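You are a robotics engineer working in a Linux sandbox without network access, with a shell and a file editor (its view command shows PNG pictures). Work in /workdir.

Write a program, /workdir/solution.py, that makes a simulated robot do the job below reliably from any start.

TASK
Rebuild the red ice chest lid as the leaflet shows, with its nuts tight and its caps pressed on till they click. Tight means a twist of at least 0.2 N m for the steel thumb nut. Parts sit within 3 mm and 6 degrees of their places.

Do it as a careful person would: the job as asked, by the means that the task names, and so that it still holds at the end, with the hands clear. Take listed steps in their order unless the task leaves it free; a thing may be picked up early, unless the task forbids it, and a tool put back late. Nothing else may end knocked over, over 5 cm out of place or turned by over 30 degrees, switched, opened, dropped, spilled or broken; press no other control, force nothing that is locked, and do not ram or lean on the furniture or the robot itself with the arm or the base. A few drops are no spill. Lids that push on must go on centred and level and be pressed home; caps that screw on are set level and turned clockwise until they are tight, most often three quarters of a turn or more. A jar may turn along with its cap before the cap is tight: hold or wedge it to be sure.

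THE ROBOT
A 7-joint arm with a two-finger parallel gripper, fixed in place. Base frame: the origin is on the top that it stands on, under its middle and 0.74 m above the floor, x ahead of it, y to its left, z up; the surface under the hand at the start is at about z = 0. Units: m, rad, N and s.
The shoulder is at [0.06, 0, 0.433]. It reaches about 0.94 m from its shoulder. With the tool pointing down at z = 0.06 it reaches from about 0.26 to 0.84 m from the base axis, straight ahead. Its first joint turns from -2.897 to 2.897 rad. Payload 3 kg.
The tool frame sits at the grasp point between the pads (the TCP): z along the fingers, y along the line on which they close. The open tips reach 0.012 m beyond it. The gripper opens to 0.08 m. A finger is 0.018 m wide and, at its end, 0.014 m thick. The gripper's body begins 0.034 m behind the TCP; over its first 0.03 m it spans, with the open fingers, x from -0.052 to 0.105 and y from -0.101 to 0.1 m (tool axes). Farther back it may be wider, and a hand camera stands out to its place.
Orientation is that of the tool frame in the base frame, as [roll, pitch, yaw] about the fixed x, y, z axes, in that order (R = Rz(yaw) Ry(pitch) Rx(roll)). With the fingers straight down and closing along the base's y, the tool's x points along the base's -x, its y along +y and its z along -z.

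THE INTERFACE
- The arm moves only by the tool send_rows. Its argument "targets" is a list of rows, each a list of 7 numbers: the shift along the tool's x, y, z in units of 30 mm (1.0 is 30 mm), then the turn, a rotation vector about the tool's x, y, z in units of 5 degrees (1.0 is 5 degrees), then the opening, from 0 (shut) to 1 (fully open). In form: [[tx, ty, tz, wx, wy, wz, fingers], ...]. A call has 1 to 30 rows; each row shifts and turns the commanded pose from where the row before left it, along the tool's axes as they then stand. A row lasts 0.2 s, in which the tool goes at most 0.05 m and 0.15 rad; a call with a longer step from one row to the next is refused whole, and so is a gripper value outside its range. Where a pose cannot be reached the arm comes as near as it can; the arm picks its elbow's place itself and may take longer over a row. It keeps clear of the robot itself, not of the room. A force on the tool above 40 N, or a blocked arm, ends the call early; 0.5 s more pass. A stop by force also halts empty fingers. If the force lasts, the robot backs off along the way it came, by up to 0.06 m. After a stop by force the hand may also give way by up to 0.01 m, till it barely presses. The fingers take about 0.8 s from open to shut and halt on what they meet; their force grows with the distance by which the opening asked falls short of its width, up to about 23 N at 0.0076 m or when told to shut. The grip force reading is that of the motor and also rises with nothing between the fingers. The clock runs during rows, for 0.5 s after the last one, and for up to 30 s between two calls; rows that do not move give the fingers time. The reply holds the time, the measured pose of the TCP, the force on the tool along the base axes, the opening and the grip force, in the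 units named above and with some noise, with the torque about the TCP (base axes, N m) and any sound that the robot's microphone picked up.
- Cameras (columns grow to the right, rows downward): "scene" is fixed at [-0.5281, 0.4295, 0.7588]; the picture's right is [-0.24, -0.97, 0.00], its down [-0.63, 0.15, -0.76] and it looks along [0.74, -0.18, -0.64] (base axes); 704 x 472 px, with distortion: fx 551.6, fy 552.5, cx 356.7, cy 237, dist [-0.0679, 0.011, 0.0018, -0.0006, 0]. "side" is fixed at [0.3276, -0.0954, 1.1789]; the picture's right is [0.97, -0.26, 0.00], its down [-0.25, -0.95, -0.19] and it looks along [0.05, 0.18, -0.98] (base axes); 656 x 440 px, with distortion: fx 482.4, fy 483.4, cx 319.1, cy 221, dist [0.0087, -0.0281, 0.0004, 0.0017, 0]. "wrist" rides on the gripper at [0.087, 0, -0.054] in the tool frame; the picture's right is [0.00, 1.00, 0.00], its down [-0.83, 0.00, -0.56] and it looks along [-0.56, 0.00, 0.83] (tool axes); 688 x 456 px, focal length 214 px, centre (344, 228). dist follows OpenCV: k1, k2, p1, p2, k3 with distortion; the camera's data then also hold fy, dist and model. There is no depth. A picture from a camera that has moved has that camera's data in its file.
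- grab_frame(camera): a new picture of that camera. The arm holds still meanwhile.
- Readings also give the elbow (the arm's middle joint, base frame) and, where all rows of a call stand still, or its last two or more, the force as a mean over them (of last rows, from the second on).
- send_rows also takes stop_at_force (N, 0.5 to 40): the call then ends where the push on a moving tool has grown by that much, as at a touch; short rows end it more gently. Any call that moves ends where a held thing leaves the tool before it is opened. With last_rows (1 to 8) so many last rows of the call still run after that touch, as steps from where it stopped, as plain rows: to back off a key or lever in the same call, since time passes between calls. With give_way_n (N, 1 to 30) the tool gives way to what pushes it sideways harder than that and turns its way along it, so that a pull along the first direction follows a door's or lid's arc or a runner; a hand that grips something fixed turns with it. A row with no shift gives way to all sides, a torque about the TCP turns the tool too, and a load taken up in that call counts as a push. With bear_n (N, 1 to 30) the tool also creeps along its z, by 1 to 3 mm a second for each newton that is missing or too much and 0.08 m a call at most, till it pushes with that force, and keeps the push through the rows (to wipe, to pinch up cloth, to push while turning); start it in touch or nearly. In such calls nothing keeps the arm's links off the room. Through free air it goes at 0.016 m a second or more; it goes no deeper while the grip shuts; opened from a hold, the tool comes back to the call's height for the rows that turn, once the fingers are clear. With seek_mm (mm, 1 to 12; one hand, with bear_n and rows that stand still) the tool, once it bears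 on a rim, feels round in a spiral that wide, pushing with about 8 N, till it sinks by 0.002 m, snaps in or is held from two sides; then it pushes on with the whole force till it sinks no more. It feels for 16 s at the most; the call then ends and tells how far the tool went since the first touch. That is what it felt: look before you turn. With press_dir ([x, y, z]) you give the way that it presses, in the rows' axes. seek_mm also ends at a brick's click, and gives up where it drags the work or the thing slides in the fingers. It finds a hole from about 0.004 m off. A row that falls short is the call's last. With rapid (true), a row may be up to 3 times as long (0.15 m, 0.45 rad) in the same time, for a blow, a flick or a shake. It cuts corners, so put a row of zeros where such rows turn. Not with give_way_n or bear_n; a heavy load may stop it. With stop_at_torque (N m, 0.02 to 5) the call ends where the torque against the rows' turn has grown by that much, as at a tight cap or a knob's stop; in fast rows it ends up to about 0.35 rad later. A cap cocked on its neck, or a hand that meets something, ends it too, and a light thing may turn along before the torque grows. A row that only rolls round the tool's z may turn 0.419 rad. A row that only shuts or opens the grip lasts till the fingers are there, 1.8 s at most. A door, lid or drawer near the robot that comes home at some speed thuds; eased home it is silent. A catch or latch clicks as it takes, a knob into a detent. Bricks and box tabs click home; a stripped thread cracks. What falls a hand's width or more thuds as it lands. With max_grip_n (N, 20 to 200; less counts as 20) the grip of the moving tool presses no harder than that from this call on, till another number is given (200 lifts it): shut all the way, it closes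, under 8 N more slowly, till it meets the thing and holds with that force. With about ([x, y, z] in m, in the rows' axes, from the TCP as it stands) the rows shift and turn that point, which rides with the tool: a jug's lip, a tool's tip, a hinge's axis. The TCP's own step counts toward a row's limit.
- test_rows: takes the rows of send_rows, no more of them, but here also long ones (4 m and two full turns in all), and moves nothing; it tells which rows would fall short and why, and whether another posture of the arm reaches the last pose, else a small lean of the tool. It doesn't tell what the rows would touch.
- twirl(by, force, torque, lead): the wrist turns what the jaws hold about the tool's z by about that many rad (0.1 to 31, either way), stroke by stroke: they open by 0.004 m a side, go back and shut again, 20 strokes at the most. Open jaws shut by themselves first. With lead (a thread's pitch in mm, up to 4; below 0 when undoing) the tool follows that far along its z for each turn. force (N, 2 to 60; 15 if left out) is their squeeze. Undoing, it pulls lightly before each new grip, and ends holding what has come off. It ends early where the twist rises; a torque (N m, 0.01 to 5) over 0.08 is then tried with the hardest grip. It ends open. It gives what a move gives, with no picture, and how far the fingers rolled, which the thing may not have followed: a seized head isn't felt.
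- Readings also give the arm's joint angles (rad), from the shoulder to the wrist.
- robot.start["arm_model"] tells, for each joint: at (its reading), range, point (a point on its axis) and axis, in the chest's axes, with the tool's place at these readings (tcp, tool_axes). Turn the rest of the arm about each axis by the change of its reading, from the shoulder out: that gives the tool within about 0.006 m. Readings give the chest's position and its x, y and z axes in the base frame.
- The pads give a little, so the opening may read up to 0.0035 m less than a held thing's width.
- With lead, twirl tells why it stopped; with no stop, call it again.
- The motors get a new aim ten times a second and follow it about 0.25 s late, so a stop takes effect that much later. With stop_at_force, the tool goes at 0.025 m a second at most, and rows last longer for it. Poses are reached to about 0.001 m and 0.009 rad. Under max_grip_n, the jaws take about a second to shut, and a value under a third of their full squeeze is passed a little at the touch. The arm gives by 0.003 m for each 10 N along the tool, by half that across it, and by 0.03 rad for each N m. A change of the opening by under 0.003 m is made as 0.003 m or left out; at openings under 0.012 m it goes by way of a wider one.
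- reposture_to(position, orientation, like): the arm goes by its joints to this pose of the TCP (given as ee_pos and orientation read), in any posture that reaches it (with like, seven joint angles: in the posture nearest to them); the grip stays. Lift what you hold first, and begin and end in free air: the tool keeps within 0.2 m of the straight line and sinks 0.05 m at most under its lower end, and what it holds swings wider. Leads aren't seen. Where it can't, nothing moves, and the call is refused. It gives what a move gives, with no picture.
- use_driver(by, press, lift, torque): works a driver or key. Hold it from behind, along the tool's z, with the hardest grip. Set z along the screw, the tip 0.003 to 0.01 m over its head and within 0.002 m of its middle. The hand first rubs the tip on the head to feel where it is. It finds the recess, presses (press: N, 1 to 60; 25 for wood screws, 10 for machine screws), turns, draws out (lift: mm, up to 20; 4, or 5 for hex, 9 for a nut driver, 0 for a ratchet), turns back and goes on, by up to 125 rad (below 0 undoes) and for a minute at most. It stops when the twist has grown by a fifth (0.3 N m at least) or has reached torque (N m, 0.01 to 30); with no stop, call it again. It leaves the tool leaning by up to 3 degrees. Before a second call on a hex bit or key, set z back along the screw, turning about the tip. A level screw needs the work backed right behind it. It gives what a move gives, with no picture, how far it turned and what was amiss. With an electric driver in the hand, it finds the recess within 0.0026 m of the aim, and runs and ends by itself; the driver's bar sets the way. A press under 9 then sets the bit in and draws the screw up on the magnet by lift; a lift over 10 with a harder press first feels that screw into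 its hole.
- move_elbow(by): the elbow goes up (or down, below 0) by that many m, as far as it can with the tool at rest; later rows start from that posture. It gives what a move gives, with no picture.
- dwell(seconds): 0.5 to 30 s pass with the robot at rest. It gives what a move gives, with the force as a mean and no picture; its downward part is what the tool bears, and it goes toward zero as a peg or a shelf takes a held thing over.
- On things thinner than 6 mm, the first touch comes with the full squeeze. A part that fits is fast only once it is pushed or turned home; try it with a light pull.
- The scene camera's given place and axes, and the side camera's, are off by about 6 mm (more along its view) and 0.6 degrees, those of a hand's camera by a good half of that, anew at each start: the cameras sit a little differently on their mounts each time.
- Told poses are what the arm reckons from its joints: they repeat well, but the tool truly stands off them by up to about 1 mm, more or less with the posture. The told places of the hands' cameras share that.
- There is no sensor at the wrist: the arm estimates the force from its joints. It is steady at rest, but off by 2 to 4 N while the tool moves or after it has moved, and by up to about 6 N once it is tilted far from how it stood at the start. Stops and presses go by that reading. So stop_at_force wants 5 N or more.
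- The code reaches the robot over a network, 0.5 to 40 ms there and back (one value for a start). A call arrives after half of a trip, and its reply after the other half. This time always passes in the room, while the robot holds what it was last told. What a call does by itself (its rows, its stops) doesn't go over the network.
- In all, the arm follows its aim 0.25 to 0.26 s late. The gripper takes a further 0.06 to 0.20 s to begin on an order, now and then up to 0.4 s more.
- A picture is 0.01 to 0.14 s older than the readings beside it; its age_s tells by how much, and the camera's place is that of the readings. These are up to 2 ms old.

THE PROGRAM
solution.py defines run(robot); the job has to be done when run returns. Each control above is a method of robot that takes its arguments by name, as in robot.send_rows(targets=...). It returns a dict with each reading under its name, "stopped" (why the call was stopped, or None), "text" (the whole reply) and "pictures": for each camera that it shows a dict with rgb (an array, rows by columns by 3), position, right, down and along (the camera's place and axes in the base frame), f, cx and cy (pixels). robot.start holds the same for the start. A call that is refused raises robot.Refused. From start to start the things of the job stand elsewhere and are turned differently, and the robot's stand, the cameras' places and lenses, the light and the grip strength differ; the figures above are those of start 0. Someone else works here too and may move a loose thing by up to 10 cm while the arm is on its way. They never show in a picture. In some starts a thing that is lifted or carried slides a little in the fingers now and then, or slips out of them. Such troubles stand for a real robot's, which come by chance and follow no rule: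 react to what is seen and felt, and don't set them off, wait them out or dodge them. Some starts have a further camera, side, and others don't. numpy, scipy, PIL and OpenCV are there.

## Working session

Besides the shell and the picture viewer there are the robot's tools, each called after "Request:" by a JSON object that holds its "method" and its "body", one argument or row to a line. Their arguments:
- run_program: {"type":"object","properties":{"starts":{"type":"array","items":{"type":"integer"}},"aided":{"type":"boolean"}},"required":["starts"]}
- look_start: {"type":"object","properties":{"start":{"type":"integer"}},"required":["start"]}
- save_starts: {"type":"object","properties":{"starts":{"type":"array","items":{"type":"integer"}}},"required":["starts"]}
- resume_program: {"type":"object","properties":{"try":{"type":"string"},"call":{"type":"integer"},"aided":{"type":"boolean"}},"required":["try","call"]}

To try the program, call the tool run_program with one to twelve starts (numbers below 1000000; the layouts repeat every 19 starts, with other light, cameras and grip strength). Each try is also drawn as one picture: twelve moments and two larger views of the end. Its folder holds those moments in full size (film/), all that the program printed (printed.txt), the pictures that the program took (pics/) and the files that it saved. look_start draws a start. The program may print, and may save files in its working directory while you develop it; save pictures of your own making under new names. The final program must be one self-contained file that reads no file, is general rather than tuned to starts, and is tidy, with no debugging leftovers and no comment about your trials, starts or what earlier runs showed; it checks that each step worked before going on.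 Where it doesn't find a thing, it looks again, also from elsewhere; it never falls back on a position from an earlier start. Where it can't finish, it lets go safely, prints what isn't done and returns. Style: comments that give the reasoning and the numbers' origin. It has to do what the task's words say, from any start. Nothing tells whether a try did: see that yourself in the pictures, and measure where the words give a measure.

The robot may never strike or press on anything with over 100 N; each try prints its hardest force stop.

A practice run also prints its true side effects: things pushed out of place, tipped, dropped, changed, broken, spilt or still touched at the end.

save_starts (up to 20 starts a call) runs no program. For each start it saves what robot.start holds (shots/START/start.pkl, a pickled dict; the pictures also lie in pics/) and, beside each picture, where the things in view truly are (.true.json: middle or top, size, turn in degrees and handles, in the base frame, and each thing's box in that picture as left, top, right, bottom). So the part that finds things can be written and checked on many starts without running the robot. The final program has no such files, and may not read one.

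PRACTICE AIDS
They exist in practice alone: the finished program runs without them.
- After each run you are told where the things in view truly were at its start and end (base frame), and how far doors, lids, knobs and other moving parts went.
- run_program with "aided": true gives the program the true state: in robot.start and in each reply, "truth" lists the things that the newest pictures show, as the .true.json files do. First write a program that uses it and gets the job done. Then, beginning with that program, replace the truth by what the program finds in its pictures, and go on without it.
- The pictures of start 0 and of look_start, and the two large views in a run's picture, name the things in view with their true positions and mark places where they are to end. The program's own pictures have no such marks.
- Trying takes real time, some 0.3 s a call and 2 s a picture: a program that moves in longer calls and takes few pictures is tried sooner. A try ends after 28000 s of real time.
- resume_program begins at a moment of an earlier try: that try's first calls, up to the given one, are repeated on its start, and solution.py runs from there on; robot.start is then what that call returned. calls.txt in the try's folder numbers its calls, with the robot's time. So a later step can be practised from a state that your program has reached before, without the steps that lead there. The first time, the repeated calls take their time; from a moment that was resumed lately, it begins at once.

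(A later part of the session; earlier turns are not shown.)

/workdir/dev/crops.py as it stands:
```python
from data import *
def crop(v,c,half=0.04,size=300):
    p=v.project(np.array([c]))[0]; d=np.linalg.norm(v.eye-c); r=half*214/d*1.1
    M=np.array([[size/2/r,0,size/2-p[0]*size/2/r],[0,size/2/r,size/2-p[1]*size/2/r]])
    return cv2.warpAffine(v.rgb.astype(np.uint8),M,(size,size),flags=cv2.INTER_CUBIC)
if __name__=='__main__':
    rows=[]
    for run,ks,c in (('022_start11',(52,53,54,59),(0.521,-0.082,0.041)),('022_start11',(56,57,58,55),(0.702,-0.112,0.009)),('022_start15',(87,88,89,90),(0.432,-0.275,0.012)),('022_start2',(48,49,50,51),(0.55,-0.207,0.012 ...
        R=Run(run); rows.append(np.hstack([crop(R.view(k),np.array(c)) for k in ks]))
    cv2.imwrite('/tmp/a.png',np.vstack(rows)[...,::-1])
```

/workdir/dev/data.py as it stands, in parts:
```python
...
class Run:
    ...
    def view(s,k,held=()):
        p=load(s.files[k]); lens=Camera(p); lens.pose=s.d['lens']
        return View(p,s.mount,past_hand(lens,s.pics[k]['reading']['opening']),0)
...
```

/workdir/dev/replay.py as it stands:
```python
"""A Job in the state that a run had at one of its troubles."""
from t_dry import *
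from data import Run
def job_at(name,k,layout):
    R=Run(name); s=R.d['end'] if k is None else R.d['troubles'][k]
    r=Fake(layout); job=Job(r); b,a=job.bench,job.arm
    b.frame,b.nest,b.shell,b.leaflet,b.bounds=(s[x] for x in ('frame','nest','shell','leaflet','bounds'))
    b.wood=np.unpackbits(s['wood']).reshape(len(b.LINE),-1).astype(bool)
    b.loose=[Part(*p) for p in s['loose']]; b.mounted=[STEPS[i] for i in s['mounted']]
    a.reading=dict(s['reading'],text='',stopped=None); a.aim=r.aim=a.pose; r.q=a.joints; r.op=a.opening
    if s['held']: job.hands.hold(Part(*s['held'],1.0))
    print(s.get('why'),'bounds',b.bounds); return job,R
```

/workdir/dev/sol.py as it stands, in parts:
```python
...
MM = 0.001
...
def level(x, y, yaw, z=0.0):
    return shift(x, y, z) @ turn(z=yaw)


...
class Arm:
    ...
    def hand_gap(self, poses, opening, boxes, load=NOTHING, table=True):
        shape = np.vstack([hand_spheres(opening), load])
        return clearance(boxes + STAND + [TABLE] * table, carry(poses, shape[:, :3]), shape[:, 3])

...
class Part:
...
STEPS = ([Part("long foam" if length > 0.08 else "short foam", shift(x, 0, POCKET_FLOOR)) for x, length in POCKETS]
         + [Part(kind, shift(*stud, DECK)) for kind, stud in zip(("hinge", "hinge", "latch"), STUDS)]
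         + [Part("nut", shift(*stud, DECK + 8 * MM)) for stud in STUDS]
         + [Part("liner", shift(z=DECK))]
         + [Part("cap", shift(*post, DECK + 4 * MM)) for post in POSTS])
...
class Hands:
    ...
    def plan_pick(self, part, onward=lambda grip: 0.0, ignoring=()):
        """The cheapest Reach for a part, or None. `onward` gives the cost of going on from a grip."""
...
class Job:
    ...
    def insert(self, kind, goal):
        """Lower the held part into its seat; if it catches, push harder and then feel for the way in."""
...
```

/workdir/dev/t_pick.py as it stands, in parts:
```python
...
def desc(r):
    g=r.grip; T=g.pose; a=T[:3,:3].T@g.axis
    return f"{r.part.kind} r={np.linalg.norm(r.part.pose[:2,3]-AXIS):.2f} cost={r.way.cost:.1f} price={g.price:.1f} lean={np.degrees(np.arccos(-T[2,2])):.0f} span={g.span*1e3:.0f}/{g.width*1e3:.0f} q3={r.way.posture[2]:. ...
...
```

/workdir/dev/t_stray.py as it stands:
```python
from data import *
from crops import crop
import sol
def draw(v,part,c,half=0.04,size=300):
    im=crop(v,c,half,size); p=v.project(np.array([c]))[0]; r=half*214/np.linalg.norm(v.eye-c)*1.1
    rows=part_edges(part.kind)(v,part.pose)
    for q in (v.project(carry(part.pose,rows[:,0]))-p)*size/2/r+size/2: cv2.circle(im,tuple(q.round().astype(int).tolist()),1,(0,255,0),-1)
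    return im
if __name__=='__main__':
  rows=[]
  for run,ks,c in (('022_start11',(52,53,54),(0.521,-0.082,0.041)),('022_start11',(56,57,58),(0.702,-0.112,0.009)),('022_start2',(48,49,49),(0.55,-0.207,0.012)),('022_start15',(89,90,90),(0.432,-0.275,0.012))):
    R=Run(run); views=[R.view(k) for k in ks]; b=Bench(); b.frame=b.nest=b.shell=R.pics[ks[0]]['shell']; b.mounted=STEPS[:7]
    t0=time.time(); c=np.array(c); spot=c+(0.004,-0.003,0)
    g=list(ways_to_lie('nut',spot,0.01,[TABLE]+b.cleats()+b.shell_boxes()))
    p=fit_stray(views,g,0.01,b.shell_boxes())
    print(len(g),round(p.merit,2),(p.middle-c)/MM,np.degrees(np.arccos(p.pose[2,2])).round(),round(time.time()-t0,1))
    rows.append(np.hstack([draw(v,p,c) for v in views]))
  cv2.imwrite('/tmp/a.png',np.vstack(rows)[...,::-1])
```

```bash
cd /workdir; sed -n 44p runs/025_start107/log.txt; cat > /tmp/r3.py <<'EOF'
import sys; sys.path.insert(0,'/workdir/dev')
from replay import *
import sol
job,R=job_at('025_start107',0,12); h,b,a=job.hands,job.bench,job.arm
b.loose=[]
for i in (0,4,7,10,14):
  b.mounted=STEPS[:i]
  for kind in ('cap','nut'):
    t=time.time(); r=h.plan_pick(Part(kind,level(0.179,0.121,0))); print(i,kind, r and (desc(r),a.hand_gap(r.way.poses[-1:],r.opening,[],table=False)/MM),round(time.time()-t,1))
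EOF
OMP_NUM_THREADS=1 python3 /tmp/r3.py; grep -n "#" runs/025_start98/log.txt | grep -v "hardship\|# down\|# turns\|# shell\|# follow\|# pressed\|verify\|last look" | cut -c1-200 | sed -n 1,170p | awk 'NR<30 || /=====|##/ || NR>60' | head -120
```

```text
# listed [('liner', [-0.084, 0.332], 0.71), ('long foam', [0.546, 0.467], 0.87), ('short foam', [0.139, 0.428], 0.85), ('short foam', [0.329, 0.419], 0.85), ('long foam', [0.229, 0.432], 0.82), ('latch', [0.49, 0.341], 0.76), ('hinge', [0.648, 0.316], 0.74), ('hinge', [0.429, 0.174], 0.69), ('nut', [0.637, 0.406], 0.8), ('nut', [0.402, 0.004], 0.79), ('nut', [0.429, 0.404], 0.72), ('cap', [0.44, 0.234], 0.68), ('cap', [0.507, 0.179], 0.65), ('cap', [0.569, 0.343], 0.62), ('cap', [-0.155, 0.383], 0.55), ('nut', [0.181, 0.122], 0.43)]
the cap is not where it was seen bounds [np.float64(0.6150000000000014), np.float64(-0.37999999999999956), np.float64(0.4350000000000013)]
0 cap ('cap r=0.17 cost=4.9 price=2.9 lean=49 span=18/18 q3=0.4 q5=0.3 q6=0.7', array([13.77])) 0.8
0 nut ('nut r=0.17 cost=6.2 price=2.9 lean=49 span=24/24 q3=0.4 q5=0.3 q6=0.6', array([8.03])) 0.8
4 cap ('cap r=0.17 cost=4.9 price=2.9 lean=49 span=18/18 q3=0.4 q5=0.3 q6=0.7', array([13.77])) 0.6
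4 nut ('nut r=0.17 cost=6.2 price=2.9 lean=49 span=24/24 q3=0.4 q5=0.3 q6=0.6', array([8.03])) 0.6
7 cap None 0.8
7 nut None 0.6
10 cap None 0.9
10 nut None 0.6
14 cap None 1.0
14 nut None 0.7
3:# study 0.78 223
6:# study 0.95 227
9:# study 0.96 250
14:# study 0.95 197
17:# study 0.94 206
22:# leaflet [ -6. 242.]
52:# listed [('liner', [-0.283, 0.201], 0.72), ('short foam', [-0.207, 0.419], 0.88), ('long foam', [0.361, 0.506], 0.87), ('short foam', [0.159, 0.445], 0.87), ('long foam', [0.051, 0.435], 0.82), ('
68:# site [ 0.42 -0.05] -90.00000000000003
84:# pick cap at [344. -95.   0.] cost 0.2 price 0.0 lean 0  
88:# inspect [('cap', 0.82, 42), ('nut', 0.29, 27)] [-0.13 -2.12  0.  ]
99:# pick hinge at [330. -17.   0.] cost 0.1 price 0.0 lean 0  
103:# inspect [('hinge', 0.76, 159), ('hinge', 0.55, 109), ('latch', 0.36, 68), ('latch', 0.57, 105)] [-0.49 -0.79  0.  ]
116:# pick hinge at [454. -59.   0.] cost 0.1 price 0.0 lean 0  
120:# inspect [('hinge', 0.81, 170), ('hinge', 0.42, 85), ('latch', 0.39, 75), ('latch', 0.52, 95)] [-0.77 -1.7   0.  ]
133:# pick cap at [ 292. -189.    0.] cost 0.8 price 0.0 lean 0  
137:# inspect [('cap', 0.85, 44), ('nut', 0.32, 31)] [1.69 1.24 0.  ]
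150:# pick long foam at [ 40. 175.   0.] cost 0.2 price 0.0 lean 0  
155:# inspect [('long foam', 0.97, 93), ('short foam', 0.79, 62)] [1.49 1.28 0.  ]
170:# pick short foam at [148. 185.   0.] cost 0.8 price 0.6 lean 0  
176:# inspect [('short foam', 0.96, 75), ('long foam', 0.62, 60)] [-0.06 -0.02  0.  ]
191:# pick shell at [-0.15  0.07  0.  ] cost 3.0 price 1.9 lean 15  
213:# ===== long foam cpu 74
214:# pick long foam at [350. 245.   0.] cost 0.3 price 0.0 lean 0  
218:# inspect [('long foam', 0.92, 88), ('short foam', 0.73, 57)] [ 0.81 -0.05  0.  ]
253:# ===== short foam cpu 77
254:# pick short foam at [510. 155.   0.] cost 0.3 price 0.0 lean 0  
258:# inspect [('short foam', 0.99, 77)] [1.41 0.62 0.  ]
292:# ===== short foam cpu 79
293:# pick short foam at [-218.  159.    0.] cost 0.8 price 0.2 lean 0  
333:# ===== long foam cpu 81
373:# ===== hinge cpu 83
414:# ===== hinge cpu 85
455:# ===== latch cpu 86
493:# ===== nut cpu 88
601:# turned 1.0 56 -0.3688626605162659
604:# turned 1.0 51 -0.3295209031091453
607:# turned 0.98 40 -0.4072186594886306
610:# turned 1.0 31 -0.3678058642446646
613:# turned 0.95 41 -0.3249134613180301
616:# turned 0.89 41 -0.4430459350568495
619:# turned 0.82 37 -0.22394752679236302
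622:# turned 0.78 31 -0.6713610038711385
625:# turned 0.76 28 -0.5282863068546034
628:# turned 0.89 33 -0.5548390826872411
635:# turned 0.95 54 -0.31483268876803433
642:# turned 1.0 56 -0.33254030401261453
645:# turned 0.98 51 -0.4411817531405088
648:# turned 1.0 48 -6.503445609480307
666:# ===== nut cpu 92
667:# pick nut at [242.  91.   0.] cost 0.4 price 0.0 lean 0  
671:# inspect [('nut', 0.66, 61), ('cap', 0.27, 14)] [-0.04 -0.85  0.  ]
687:# room -245.00000000000003 45.000000000000014
724:# turned 0.97 38 -0.7736333841110156
727:# turned 0.93 37 -0.7630955296411644
730:# turned 0.98 41 -0.7485111330257841
733:# turned 0.95 39 -0.6706564921389365
736:# turned 0.93 39 -0.4682696456646362
739:# turned 0.93 37 -0.5486506545153368
742:# turned 0.9 35 -0.5389800784283817
745:# turned 0.93 38 -0.5745175462961357
748:# turned 0.98 42 -0.44104778993599636
755:# turned 0.91 39 0.07189376920867119
758:# turned 0.94 29 -0.4738935286013849
761:# turned 1.0 36 -0.5180094549210246
764:# turned 0.96 45 -0.50481678921694
767:# turned 0.98 48 -0.4643704830938061
770:# turned 0.98 53 -0.5052820924674477
773:# turned 1.0 59 -0.4818002945704578
776:# turned 0.94 44 -0.5119490310047117
779:# turned 0.94 44 -0.4989407667707636
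786:# turned 0.95 40 -0.2935708486507993
789:# turned 0.94 29 -0.47284411172812013
792:# turned 1.0 36 -0.48924044607885553
795:# turned 0.98 46 -0.5826692127037165
798:# turned 0.98 47 -0.5868145729102134
801:# turned 0.96 51 -0.6030578663348447
808:# turned 0.95 40 -0.21786380621523097
811:# turned 0.97 30 -0.5353713358362678
814:# turned 1.0 35 -0.6141318989904128
817:# turned 0.96 43 -1.0529289383432676
820:# turned 1.0 48 -1.022558794300326
823:# turned 0.98 51 -1.1219873167954588
830:# turned 0.87 39 -0.9115327723428961
837:# turned 0.91 41 -1.145439676805806
844:# turned 0.95 40 -1.4255757955397566
847:# turned 1.0 30 -1.669188809932135
850:# turned 0.97 34 -1.6915200096200311
857:# turned 0.89 40 -1.3611039145699388
864:# turned 0.93 42 -1.7116483413610377
871:# turned 0.93 40 -2.031015228475447
878:# turned 0.91 41 -2.518571230974972
896:# ===== nut cpu 97
899:# inspect [('cap', 0.87, 45), ('nut', 0.39, 36)] [ 0.83 -0.24  0.  ]
904:# inspect [('cap', 0.52, 27), ('nut', 0.43, 40)] [0.83 1.43 0.  ]
940:# listed [('liner', [-0.283, 0.201], 0.76), ('cap', [0.371, -0.004], 0.8), ('cap', [0.374, -0.064], 0.73), ('cap', [0.187, 0.359], 0.7), ('cap', [0.279, 0.479], 0.61), ('cap', [-0.351, 0.382], 0.5
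943:# inspect [('cap', 0.85, 44), ('nut', 0.34, 31)] [ 1.11 -0.71  0.  ]
947:# inspect [('cap', 0.94, 49), ('nut', 0.36, 33)] [ 0.83 -0.41  0.  ]
951:# inspect [('cap', 0.98, 51), ('nut', 0.5, 46)] [-0.7   0.35  0.  ]
954:# inspect [('cap', 0.85, 44), ('nut', 0.41, 38)] [0.94 0.23 0.  ]
959:# inspect [('cap', 0.44, 23), ('nut', 0.49, 45)] [ 1.13 -2.71  0.  ]
960:##  the cap is not where it was seen; trying again
969:# listed []
1006:# listed [('liner', [-0.283, 0.201], 0.77), ('cap', [0.371, -0.004], 0.8), ('cap', [0.374, -0.064], 0.73), ('cap', [0.187, 0.357], 0.71), ('cap', [0.279, 0.479], 0.59), ('cap', [-0.351, 0.382], 0
1009:# inspect [('cap', 0.87, 45), ('nut', 0.32, 31)] [0.99 0.9  0.  ]
1013:# inspect [('cap', 0.88, 46), ('nut', 0.38, 35)] [ 1.05 -0.19  0.  ]
1017:# inspect [('cap', 0.83, 43), ('nut', 0.51, 47)] [-0.42  0.32  0.  ]
1020:# inspect [('cap', 0.87, 45), ('nut', 0.4, 37)] [0.99 0.1  0.  ]
1025:# inspect [('cap', 0.65, 34), ('nut', 0.4, 37)] [ 1.8  -2.61  0.  ]
1062:# listed [('liner', [-0.283, 0.201], 0.77), ('cap', [0.371, -0.004], 0.78), ('cap', [0.374, -0.064], 0.74), ('cap', [0.187, 0.359], 0.69), ('cap', [0.279, 0.479], 0.61), ('cap', [-0.351, 0.382], 
1065:# inspect [('cap', 0.75, 39), ('nut', 0.39, 37)] [ 1.   -0.91  0.  ]
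1069:# inspect [('cap', 0.96, 50), ('nut', 0.37, 34)] [ 0.59 -0.39  0.  ]
1073:# inspect [('cap', 0.9, 47), ('nut', 0.43, 40)] [-0.52  0.32  0.  ]
1076:# inspect [('cap', 0.87, 45), ('nut', 0.46, 42)] [1.11 0.22 0.  ]
1081:# inspect [('cap', 0.48, 25), ('nut', 0.48, 44)] [ 1.97 -2.23  0.  ]
1118:# listed [('liner', [-0.283, 0.201], 0.77), ('cap', [0.371, -0.004], 0.79), ('cap', [0.372, -0.064], 0.73), ('cap', [0.187, 0.357], 0.71), ('cap', [0.279, 0.477], 0.61), ('cap', [-0.353, 0.382], 
1121:# inspect [('cap', 0.75, 39), ('nut', 0.38, 35)] [0.76 1.19 0.  ]
1125:# inspect [('cap', 0.78, 40), ('nut', 0.29, 28)] [1.   1.77 0.  ]
1129:# inspect [('cap', 0.81, 42), ('nut', 0.43, 40)] [1.41 0.16 0.  ]
1132:# inspect [('cap', 0.83, 43), ('nut', 0.36, 34)] [ 1.04 -0.09  0.  ]
1170:# listed [('liner', [-0.283, 0.201], 0.78), ('cap', [0.371, -0.004], 0.8), ('cap', [0.374, -0.064], 0.73), ('cap', [0.187, 0.357], 0.68), ('cap', [0.279, 0.479], 0.63), ('cap', [-0.351, 0.38], 0.
```

```bash
cd /workdir; sed -n '52p;940p' runs/025_start98/log.txt;  grep -n "#" runs/025_start98/log.txt | grep -v "hardship\|# down\|# turns\|# shell\|# follow\|# pressed\|verify\|last look\|turned" | cut -c1-330 | awk -F: '$1>1165' | head -60; cat > /tmp/p.py <<'EOF'
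import sys; sys.path.insert(0,'/workdir/dev')
from t_stray import *
import re
rows=[]
for run,lines,c in (('025_start98',(959,1025,1081),(-0.351,0.382,0.009)),('025_start107',(1052,1101),(-0.153,0.383,0.009))):
  R=Run(run); L=open(R.dir+'/log.txt').read().split('\n')
  for l in lines:
    k=int(L[l-2].split('pic')[1]); rows.append(crop(R.view(k),np.array(c),0.06,300))
cv2.imwrite('/tmp/a.png',np.hstack(rows)[...,::-1])
EOF
python3 /tmp/p.py
```

```text
# listed [('liner', [-0.283, 0.201], 0.72), ('short foam', [-0.207, 0.419], 0.88), ('long foam', [0.361, 0.506], 0.87), ('short foam', [0.159, 0.445], 0.87), ('long foam', [0.051, 0.435], 0.82), ('hinge', [0.341, 0.244], 0.8), ('latch', [0.257, 0.255], 0.79), ('hinge', [0.465, 0.202], 0.69), ('nut', [0.317, 0.396], 0.84), ('cap', [0.279, 0.479], 0.81), ('nut', [0.253, 0.351], 0.8), ('cap', [0.355, 0.166], 0.7), ('cap', [0.303, 0.071], 0.55), ('cap', [-0.351, 0.378], 0.45)]
# listed [('liner', [-0.283, 0.201], 0.76), ('cap', [0.371, -0.004], 0.8), ('cap', [0.374, -0.064], 0.73), ('cap', [0.187, 0.359], 0.7), ('cap', [0.279, 0.479], 0.61), ('cap', [-0.351, 0.382], 0.5)]
1170:# listed [('liner', [-0.283, 0.201], 0.78), ('cap', [0.371, -0.004], 0.8), ('cap', [0.374, -0.064], 0.73), ('cap', [0.187, 0.357], 0.68), ('cap', [0.279, 0.479], 0.63), ('cap', [-0.351, 0.38], 0.25)]
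1173:# inspect [('cap', 0.94, 49), ('nut', 0.2, 18)] [1.24 1.25 0.  ]
1177:# inspect [('cap', 0.96, 50), ('nut', 0.44, 42)] [ 0.75 -0.55  0.  ]
1181:# inspect [('cap', 0.92, 48), ('nut', 0.34, 31)] [-0.44  0.41  0.  ]
1184:# inspect [('cap', 0.9, 47), ('nut', 0.46, 42)] [0.91 0.32 0.  ]
1221:# listed [('liner', [-0.283, 0.201], 0.77), ('cap', [0.371, -0.004], 0.78), ('cap', [0.372, -0.064], 0.7), ('cap', [0.187, 0.357], 0.7), ('cap', [0.279, 0.479], 0.62), ('cap', [-0.351, 0.38], 0.25)]
1224:# inspect [('cap', 0.79, 41), ('nut', 0.5, 46)] [1.33 1.45 0.  ]
1228:# inspect [('cap', 0.9, 47), ('nut', 0.41, 39)] [ 0.94 -0.15  0.  ]
1229:##  no part could be taken; trying again
1234:# inspect [('cap', 0.94, 49), ('nut', 0.42, 39)] [1.51 0.11 0.  ]
1237:# inspect [('cap', 0.83, 43), ('nut', 0.34, 32)] [0.9  0.18 0.  ]
1274:# listed [('liner', [-0.283, 0.201], 0.78), ('cap', [0.371, -0.004], 0.78), ('cap', [0.374, -0.064], 0.75), ('cap', [0.187, 0.359], 0.72), ('cap', [0.279, 0.479], 0.61), ('cap', [-0.353, 0.382], 0.25)]
1277:# inspect [('cap', 0.88, 46), ('nut', 0.39, 36)] [ 1.03 -0.82  0.  ]
1281:# inspect [('cap', 0.88, 46), ('nut', 0.41, 38)] [ 1.09 -0.52  0.  ]
1285:# inspect [('cap', 0.87, 45), ('nut', 0.38, 35)] [-0.72  0.09  0.  ]
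1288:# inspect [('cap', 0.85, 44), ('nut', 0.43, 40)] [0.99 0.08 0.  ]
1294:# inspect [('cap', 0.52, 27), ('nut', 0.35, 32)] [ 3.37 -2.2   0.  ]
1331:# listed [('liner', [-0.283, 0.201], 0.77), ('cap', [0.371, -0.004], 0.8), ('cap', [0.374, -0.064], 0.73), ('cap', [0.187, 0.357], 0.7), ('cap', [0.279, 0.479], 0.6), ('cap', [-0.353, 0.382], 0.24)]
1334:# inspect [('cap', 0.94, 48), ('nut', 0.4, 37)] [1.   1.23 0.  ]
1338:# inspect [('cap', 0.94, 49), ('nut', 0.35, 32)] [ 1.03 -0.23  0.  ]
1342:# inspect [('cap', 0.83, 43), ('nut', 0.46, 42)] [-0.71  0.05  0.  ]
1345:# inspect [('cap', 0.92, 48), ('nut', 0.36, 33)] [0.96 0.36 0.  ]
1382:# listed [('liner', [-0.283, 0.201], 0.78), ('cap', [0.371, -0.004], 0.75), ('cap', [0.187, 0.359], 0.74), ('cap', [0.372, -0.064], 0.71), ('cap', [0.279, 0.479], 0.63), ('cap', [-0.351, 0.38], 0.25)]
1386:# inspect [('cap', 0.85, 44), ('nut', 0.37, 34)] [ 0.66 -0.81  0.  ]
1390:# inspect [('cap', 0.85, 44), ('nut', 0.41, 38)] [ 1.09 -0.27  0.  ]
1394:# inspect [('cap', 0.86, 44), ('nut', 0.45, 41)] [1.41 0.25 0.  ]
1397:# inspect [('cap', 0.9, 47), ('nut', 0.45, 41)] [0.96 0.22 0.  ]
1434:# listed [('liner', [-0.283, 0.201], 0.77), ('cap', [0.371, -0.004], 0.77), ('cap', [0.187, 0.357], 0.75), ('cap', [0.372, -0.064], 0.68), ('cap', [0.279, 0.479], 0.65), ('cap', [-0.351, 0.382], 0.25), ('nut', [0.221, 0.081], 0.42)]
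1435:# pick nut at [ 210. -179.    0.] cost 2.3 price 0.0 lean 0  
1439:# inspect [('nut', 0.85, 78), ('cap', 0.29, 15)] [ 1.11 -1.94  0.  ]
1458:# room -160.00000000000003 130.00000000000003
1589:# ===== liner cpu 296
1590:# pick liner at [-294.  -59.    0.] cost 7.3 price 2.6 lean 43  
1594:# inspect [('liner', 0.72, 128)] [0.01 0.05 0.  ]
1634:# ===== cap cpu 299
1635:# pick cap at [176.  97.   0.] cost 0.1 price 0.0 lean 0  
1639:# inspect [('cap', 0.9, 46), ('nut', 0.4, 38)] [1.24 0.95 0.  ]
1669:# ===== cap cpu 302
1670:# pick cap at [268. 219.   0.] cost 0.1 price 0.0 lean 0  
1674:# inspect [('cap', 0.96, 49), ('nut', 0.39, 35)] [ 0.13 -0.41  0.  ]
1704:# ===== cap cpu 305
1705:# pick cap at [ 360. -325.    0.] cost 0.5 price 0.0 lean 0  
1709:# inspect [('cap', 0.92, 47), ('nut', 0.46, 42)] [ 1.23 -0.12  0.  ]
1739:# ===== cap cpu 307
1740:# pick cap at [ 360. -265.    0.] cost 0.4 price 0.0 lean 0  
1744:# inspect [('cap', 0.92, 48), ('nut', 0.38, 35)] [0.76 0.46 0.  ]
1774:# pick lid at [414.28 -48.4    0.  ] cost 1.7 price 0.5 lean 0  
1809:# home 0.75 82 [-1.22 -0.05  3.23]
```

View /tmp/a.png

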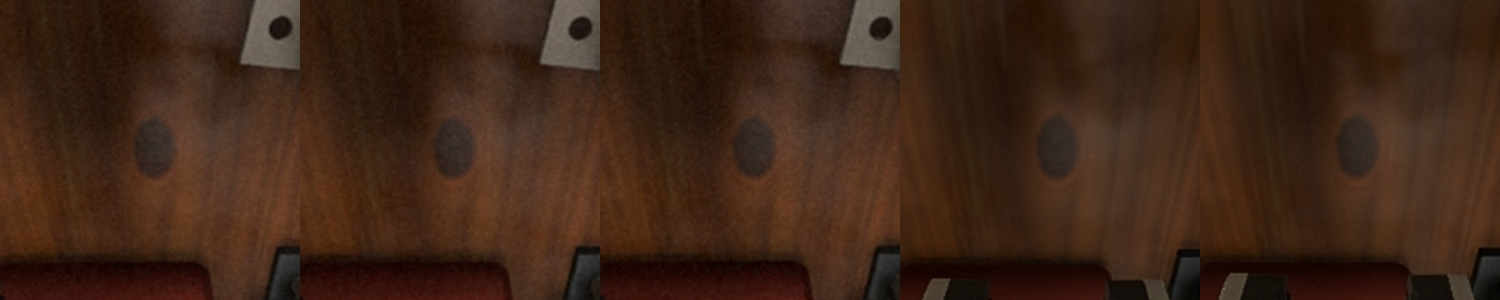

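```bash
cd /workdir/dev/src; wc -l *; cat 45_finding.py
```

```text
    40 00_head.py
   110 10_geometry.py
   408 20_robot.py
   229 30_shapes.py
   261 40_vision.py
   185 45_finding.py
   449 50_bench.py
   545 60_hands.py
   504 70_job.py
    37 80_run.py
  2768 total
def part_edges(kind, screens=()):
    """For EdgeFit: the edges of a part that show in a view."""
    def edges(view, pose):
        rows = SHAPES[kind].edges(carry(inverse(pose), [view.eye])[0])
        return rows[view.shows(carry(pose, rows[:, 0]), [*STAND, *screens])]
    return edges


def swing_of(part, doubt):
    """The turn that moves a part's rim by `doubt`, 12 degrees at most; none for an upright drum."""
    return min(12 * DEG, doubt / part.shape.radius) if PERIOD[part.kind] or abs(part.pose[2, 2]) < 0.999 else 0


def fit_part(views, part, doubt, screens=(), rise=0.0, lean=0.0):
    """Fit a part that may have slid by `doubt`, and may lie higher or lower and lean otherwise."""
    return EdgeFit(views, part_edges(part.kind, screens), part.pose,
                   (doubt, doubt, rise, lean, lean, swing_of(part, doubt)), pivot=shift(*part.middle))


def ways_to_lie(kind, spot, doubt, boxes):
    """A part on each face that it can rest on, turned all round, and lowered at a spot onto upright boxes."""
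    shape = SHAPES[kind]
    leans = {"nut": [(0, 0), (35, 0), (66, 0), (90, 0), (135, 0), (180, 0)],   # at 66 degrees it rests on both rims
             "cap": [(0, 0), (90, 0), (180, 0)], "liner": [(0, 0)],
             "long foam": [(0, 0), (25, 0), (0, 40), (0, 90), (90, 0)],
             "hinge": [(0, 0), (180, 0), (90, 0), (-90, 0), (0, 90), (0, -90), (30, 0), (-30, 0), (0, 30), (0, -30)]}
    for lean in leans.get(kind, leans["long foam" if "foam" in kind else "hinge"]):
        pose = turn(*np.array(lean) * DEG) @ shift(*-shape.middle)
        step = 2 * swing_of(Part(kind, pose), doubt) or 2 * np.pi
        for yaw in np.arange(0, (PERIOD[kind] if lean == (0, 0) else 0) or 2 * np.pi, step):
            part = Part(kind, level(*spot[:2], yaw) @ pose, 1.0)
            # Only what is under its inner half surely bears it.
            under = carry(part.pose, shape.middle + (shape.spheres[:, :3] - shape.middle) / 2)
            tops = [box.corners()[:, 2].max() for box in boxes if (np.abs(box.local(under)[:, :2]) < box.half[:2]).all(1).any()]
            yield part.within(shift(z=max(tops) - carry(part.pose, shape.corners)[:, 2].min()))


def ways_to_sit(seat):
    """An oblong part in its seat, and with each of its sides caught on a rim or stud, 17 mm higher."""
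    width, length, _ = np.arctan(17 * MM / np.ptp(seat.shape.corners, axis=0))
    for lean in (turn(), turn(x=length), turn(x=-length), turn(y=width), turn(y=-width)):
        yield Part(seat.kind, seat.pose @ shift(z=-carry(lean, seat.shape.corners)[:, 2].min()) @ lean, 1.0)


def likeness(view, kind, deck_colour):
    """How far (0 to 1) each pixel has the colour of a kind of part, rather than that of the table."""
    red, green, blue = deck_colour
    if "foam" in kind:   # log(blue / red) lies 0.6 above the deck's on foam, and below it on wood
        image = (view.blueness - np.log(blue / red) - 0.1) / 0.2
    else:                # log(red / green) lies 0.3 (gloss) to 0.6 above the deck's on wood
        image = (np.log(red / green) + 0.28 - view.redness) / 0.16
    return np.clip(image, 0, 1).astype(np.float32)


def fit_stray(views, kind, guesses, doubt, screens, deck_colour):
    """The part that best explains the views, among the guesses and what lies near them.

    Its merit is the share of its edges that are found, less where few show or the colour is wrong.
    """
    images = [likeness(view, kind, deck_colour) for view in views]
    shape = SHAPES[kind]
    inner = shape.middle + 0.6 * (shape.spheres[:, :3] - shape.middle)

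    def better(part, *spread):
        fit = fit_part(views, part, spread[0], screens, *spread[1:])
        points = carry(fit.pose, inner)
        colour = np.concatenate([sample(image, view.project(points)[None])[0][view.shows(points, [*STAND, *screens])]
                                 for view, image in zip(views, images)] + [[0]]).mean() if "foam" in kind else 1
        return Part(kind, fit.pose, fit.support * min(1, fit.count / 40) * min(1, colour / 0.9))

    parts = [better(guess, doubt, 4 * MM * guess.awry) for guess in guesses]
    lean = min(20 * DEG, 0.015 / shape.radius)
    for keep, scale in ((8, 1), (4, 0.7), (2, 0.4)):
        parts = sorted(parts, key=lambda part: -part.merit)[:keep]
        parts = [max(part, better(part, 4 * MM * scale, 5 * MM * scale, lean * scale), key=lambda part: part.merit)
                 for part in parts]
    return max(parts, key=lambda part: part.merit)


def by_its_bore(views, part):
    """The pose of a part; a cap is turned end for end if its bore shows on the wrong one.

    The bore has a fifth of the brightness of the rim round it, and the domed top is even.
    """
    flipped, vote = part.pose @ shift(z=part.shape.height) @ turn(x=np.pi), 0.0
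    face = np.vstack([(0, 0, 0), np.c_[circle(6 * MM, sides=8), np.zeros(8)]])
    for view, (end, sign) in product(views, ((part.pose, 1), (flipped, -1))):
        facing, points = end[:3, 2] @ unit(end[:3, 3] - view.eye), carry(end, face)
        if part.kind == "cap" and facing > 0.3 and view.shows(points, STAND).all():
            grey = sample(view.rgb, view.project(points)[None])[0].mean(1) + 1
            vote += sign * facing * (0.6 - min(1, grey[0] / np.median(grey[1:])))
    return flipped if vote < 0 else part.pose


def changes(before, after):
    """How clearly (0 to 1) each pixel has changed, beyond what exposure or a pixel's shift explains."""
    old, near = before.tones + np.median(after.tones - before.tones), np.ones((3, 3), np.uint8)
    excess = np.maximum(after.tones - cv2.dilate(old, near), cv2.erode(old, near) - after.tones).max(-1)
    return np.clip((excess - 0.05) / 0.1, 0, 1).astype(np.float32)


class Plan:
    """A stretch of table seen from above, merged from several views.

    Each view is thrown onto the levels of a part's top and bottom. What is not wood on both, in
    most views, is a footprint; gloss and knots in the wood move from view to view and drop out.
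    """

    CELL = 2 * MM

    def __init__(self, views, frame, low, high, deck_colour, screens):
        """`screens` are boxes that may stand between the cameras and the table."""
        self.views, self.frame, self.low, self.deck_colour = views, frame, np.array(low), deck_colour
        x, y = np.meshgrid(*[np.arange(a, b, self.CELL) for a, b in zip(low, high)])
        self.ground = carry(frame, np.stack([x, y, 0 * x], -1))
        self.free = np.ones(x.shape, np.uint8)
        self.masks, self.weights = [view.table_mask(screens) for view in views], []
        for view in views:   # near and steep views count most
            distance = np.linalg.norm(self.ground - view.eye, axis=-1)
            self.weights.append((view.eye[2] / distance ** 2) ** 2 * (distance < 0.55))

    def exclude(self, box):
        paint(self.free, (carry(inverse(self.frame), box.corners())[:, :2] - self.low) / self.CELL, 0)

    def merge(self, images, levels):
        """The weighted mean over the views of the least value on the levels; 0.25 where unseen."""
        total, weight = 0.25e-3, 1e-3
        for view, image, mask, share in zip(self.views, images, self.masks, self.weights):
            pixels = [view.project(self.ground + (0, 0, z)) for z in levels]
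            share = share * np.min([sample(mask, place) for place in pixels], 0)
            total = total + share * np.min([sample(image, place) for place in pixels], 0)
            weight = weight + share
        return (total / weight).astype(np.float32)

    def footprints(self, kind, levels):
        return self.merge([likeness(view, kind, self.deck_colour) for view in self.views], levels)

    def pattern(self, kind, yaw):
        """A footprint (sum 1) with a 6 mm ring round it (sum -1)."""
        shape = SHAPES[kind]
        half = int(shape.radius / self.CELL) + 6
        fine = np.zeros((4 * (2 * half + 1),) * 2, np.uint8)
        for solid in shape.solids:
            paint(fine, 4 * (carry(turn(z=yaw), solid.corners)[:, :2] / self.CELL + half) + 1.5, 1)
        ring = cv2.dilate(fine, cv2.getStructuringElement(cv2.MORPH_ELLIPSE, (25, 25))) - fine
        inside, ring = (cv2.resize(image.astype(np.float32), None, fx=0.25, fy=0.25, interpolation=cv2.INTER_AREA)
                        for image in (fine, ring))
        return inside / inside.sum() - ring / ring.sum()

    def match(self, kind, levels):
        """For each cell the best score of the kind's pattern, and its turn."""
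        image = self.footprints(kind, levels) * self.free
        yaws = np.arange(0, PERIOD[kind] + 0.01, (3 if kind == "liner" else 7.5) * DEG)
        scores = np.array([cv2.filter2D(image, -1, self.pattern(kind, yaw), borderType=cv2.BORDER_REPLICATE)
                           for yaw in yaws])
        return scores.max(0), yaws[scores.argmax(0)]

    def best(self, kind, scores, yaws):
        cell = np.unravel_index((scores * self.free).argmax(), scores.shape)
        x, y = self.low + np.array(cell[::-1]) * self.CELL
        return Part(kind, self.frame @ level(x, y, yaws[cell]), scores[cell] * self.free[cell])

    def parts(self):
        """All that looks like a part. Large ones go first, as a small pattern also fits their corners."""
        found = []
        for rivals in RIVALS:
            matches = {kind: self.match(kind, LEVELS[kind]) for kind in rivals}
            while True:
                part = max((self.best(kind, *matches[kind]) for kind in rivals), key=lambda part: part.merit)
                if part.merit < 0.42:   # real parts score 0.55 to 0.9
                    break
                found.append(part)
                self.exclude(part.box(3 * MM))
        return found

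    def likely_spots(self, kind):
        """Where a part of a kind may lie, however turned: its pattern is tried at half its height."""
        matches = self.match(kind, (min(SHAPES[kind].height, 0.022) / 2,))
        for _ in range(3):
            part = self.best(kind, *matches)
            note("spot", part.middle, round(float(part.merit), 2))
            if part.merit > 0.2:
                yield part.middle
            self.exclude(part.box(8 * MM))
```

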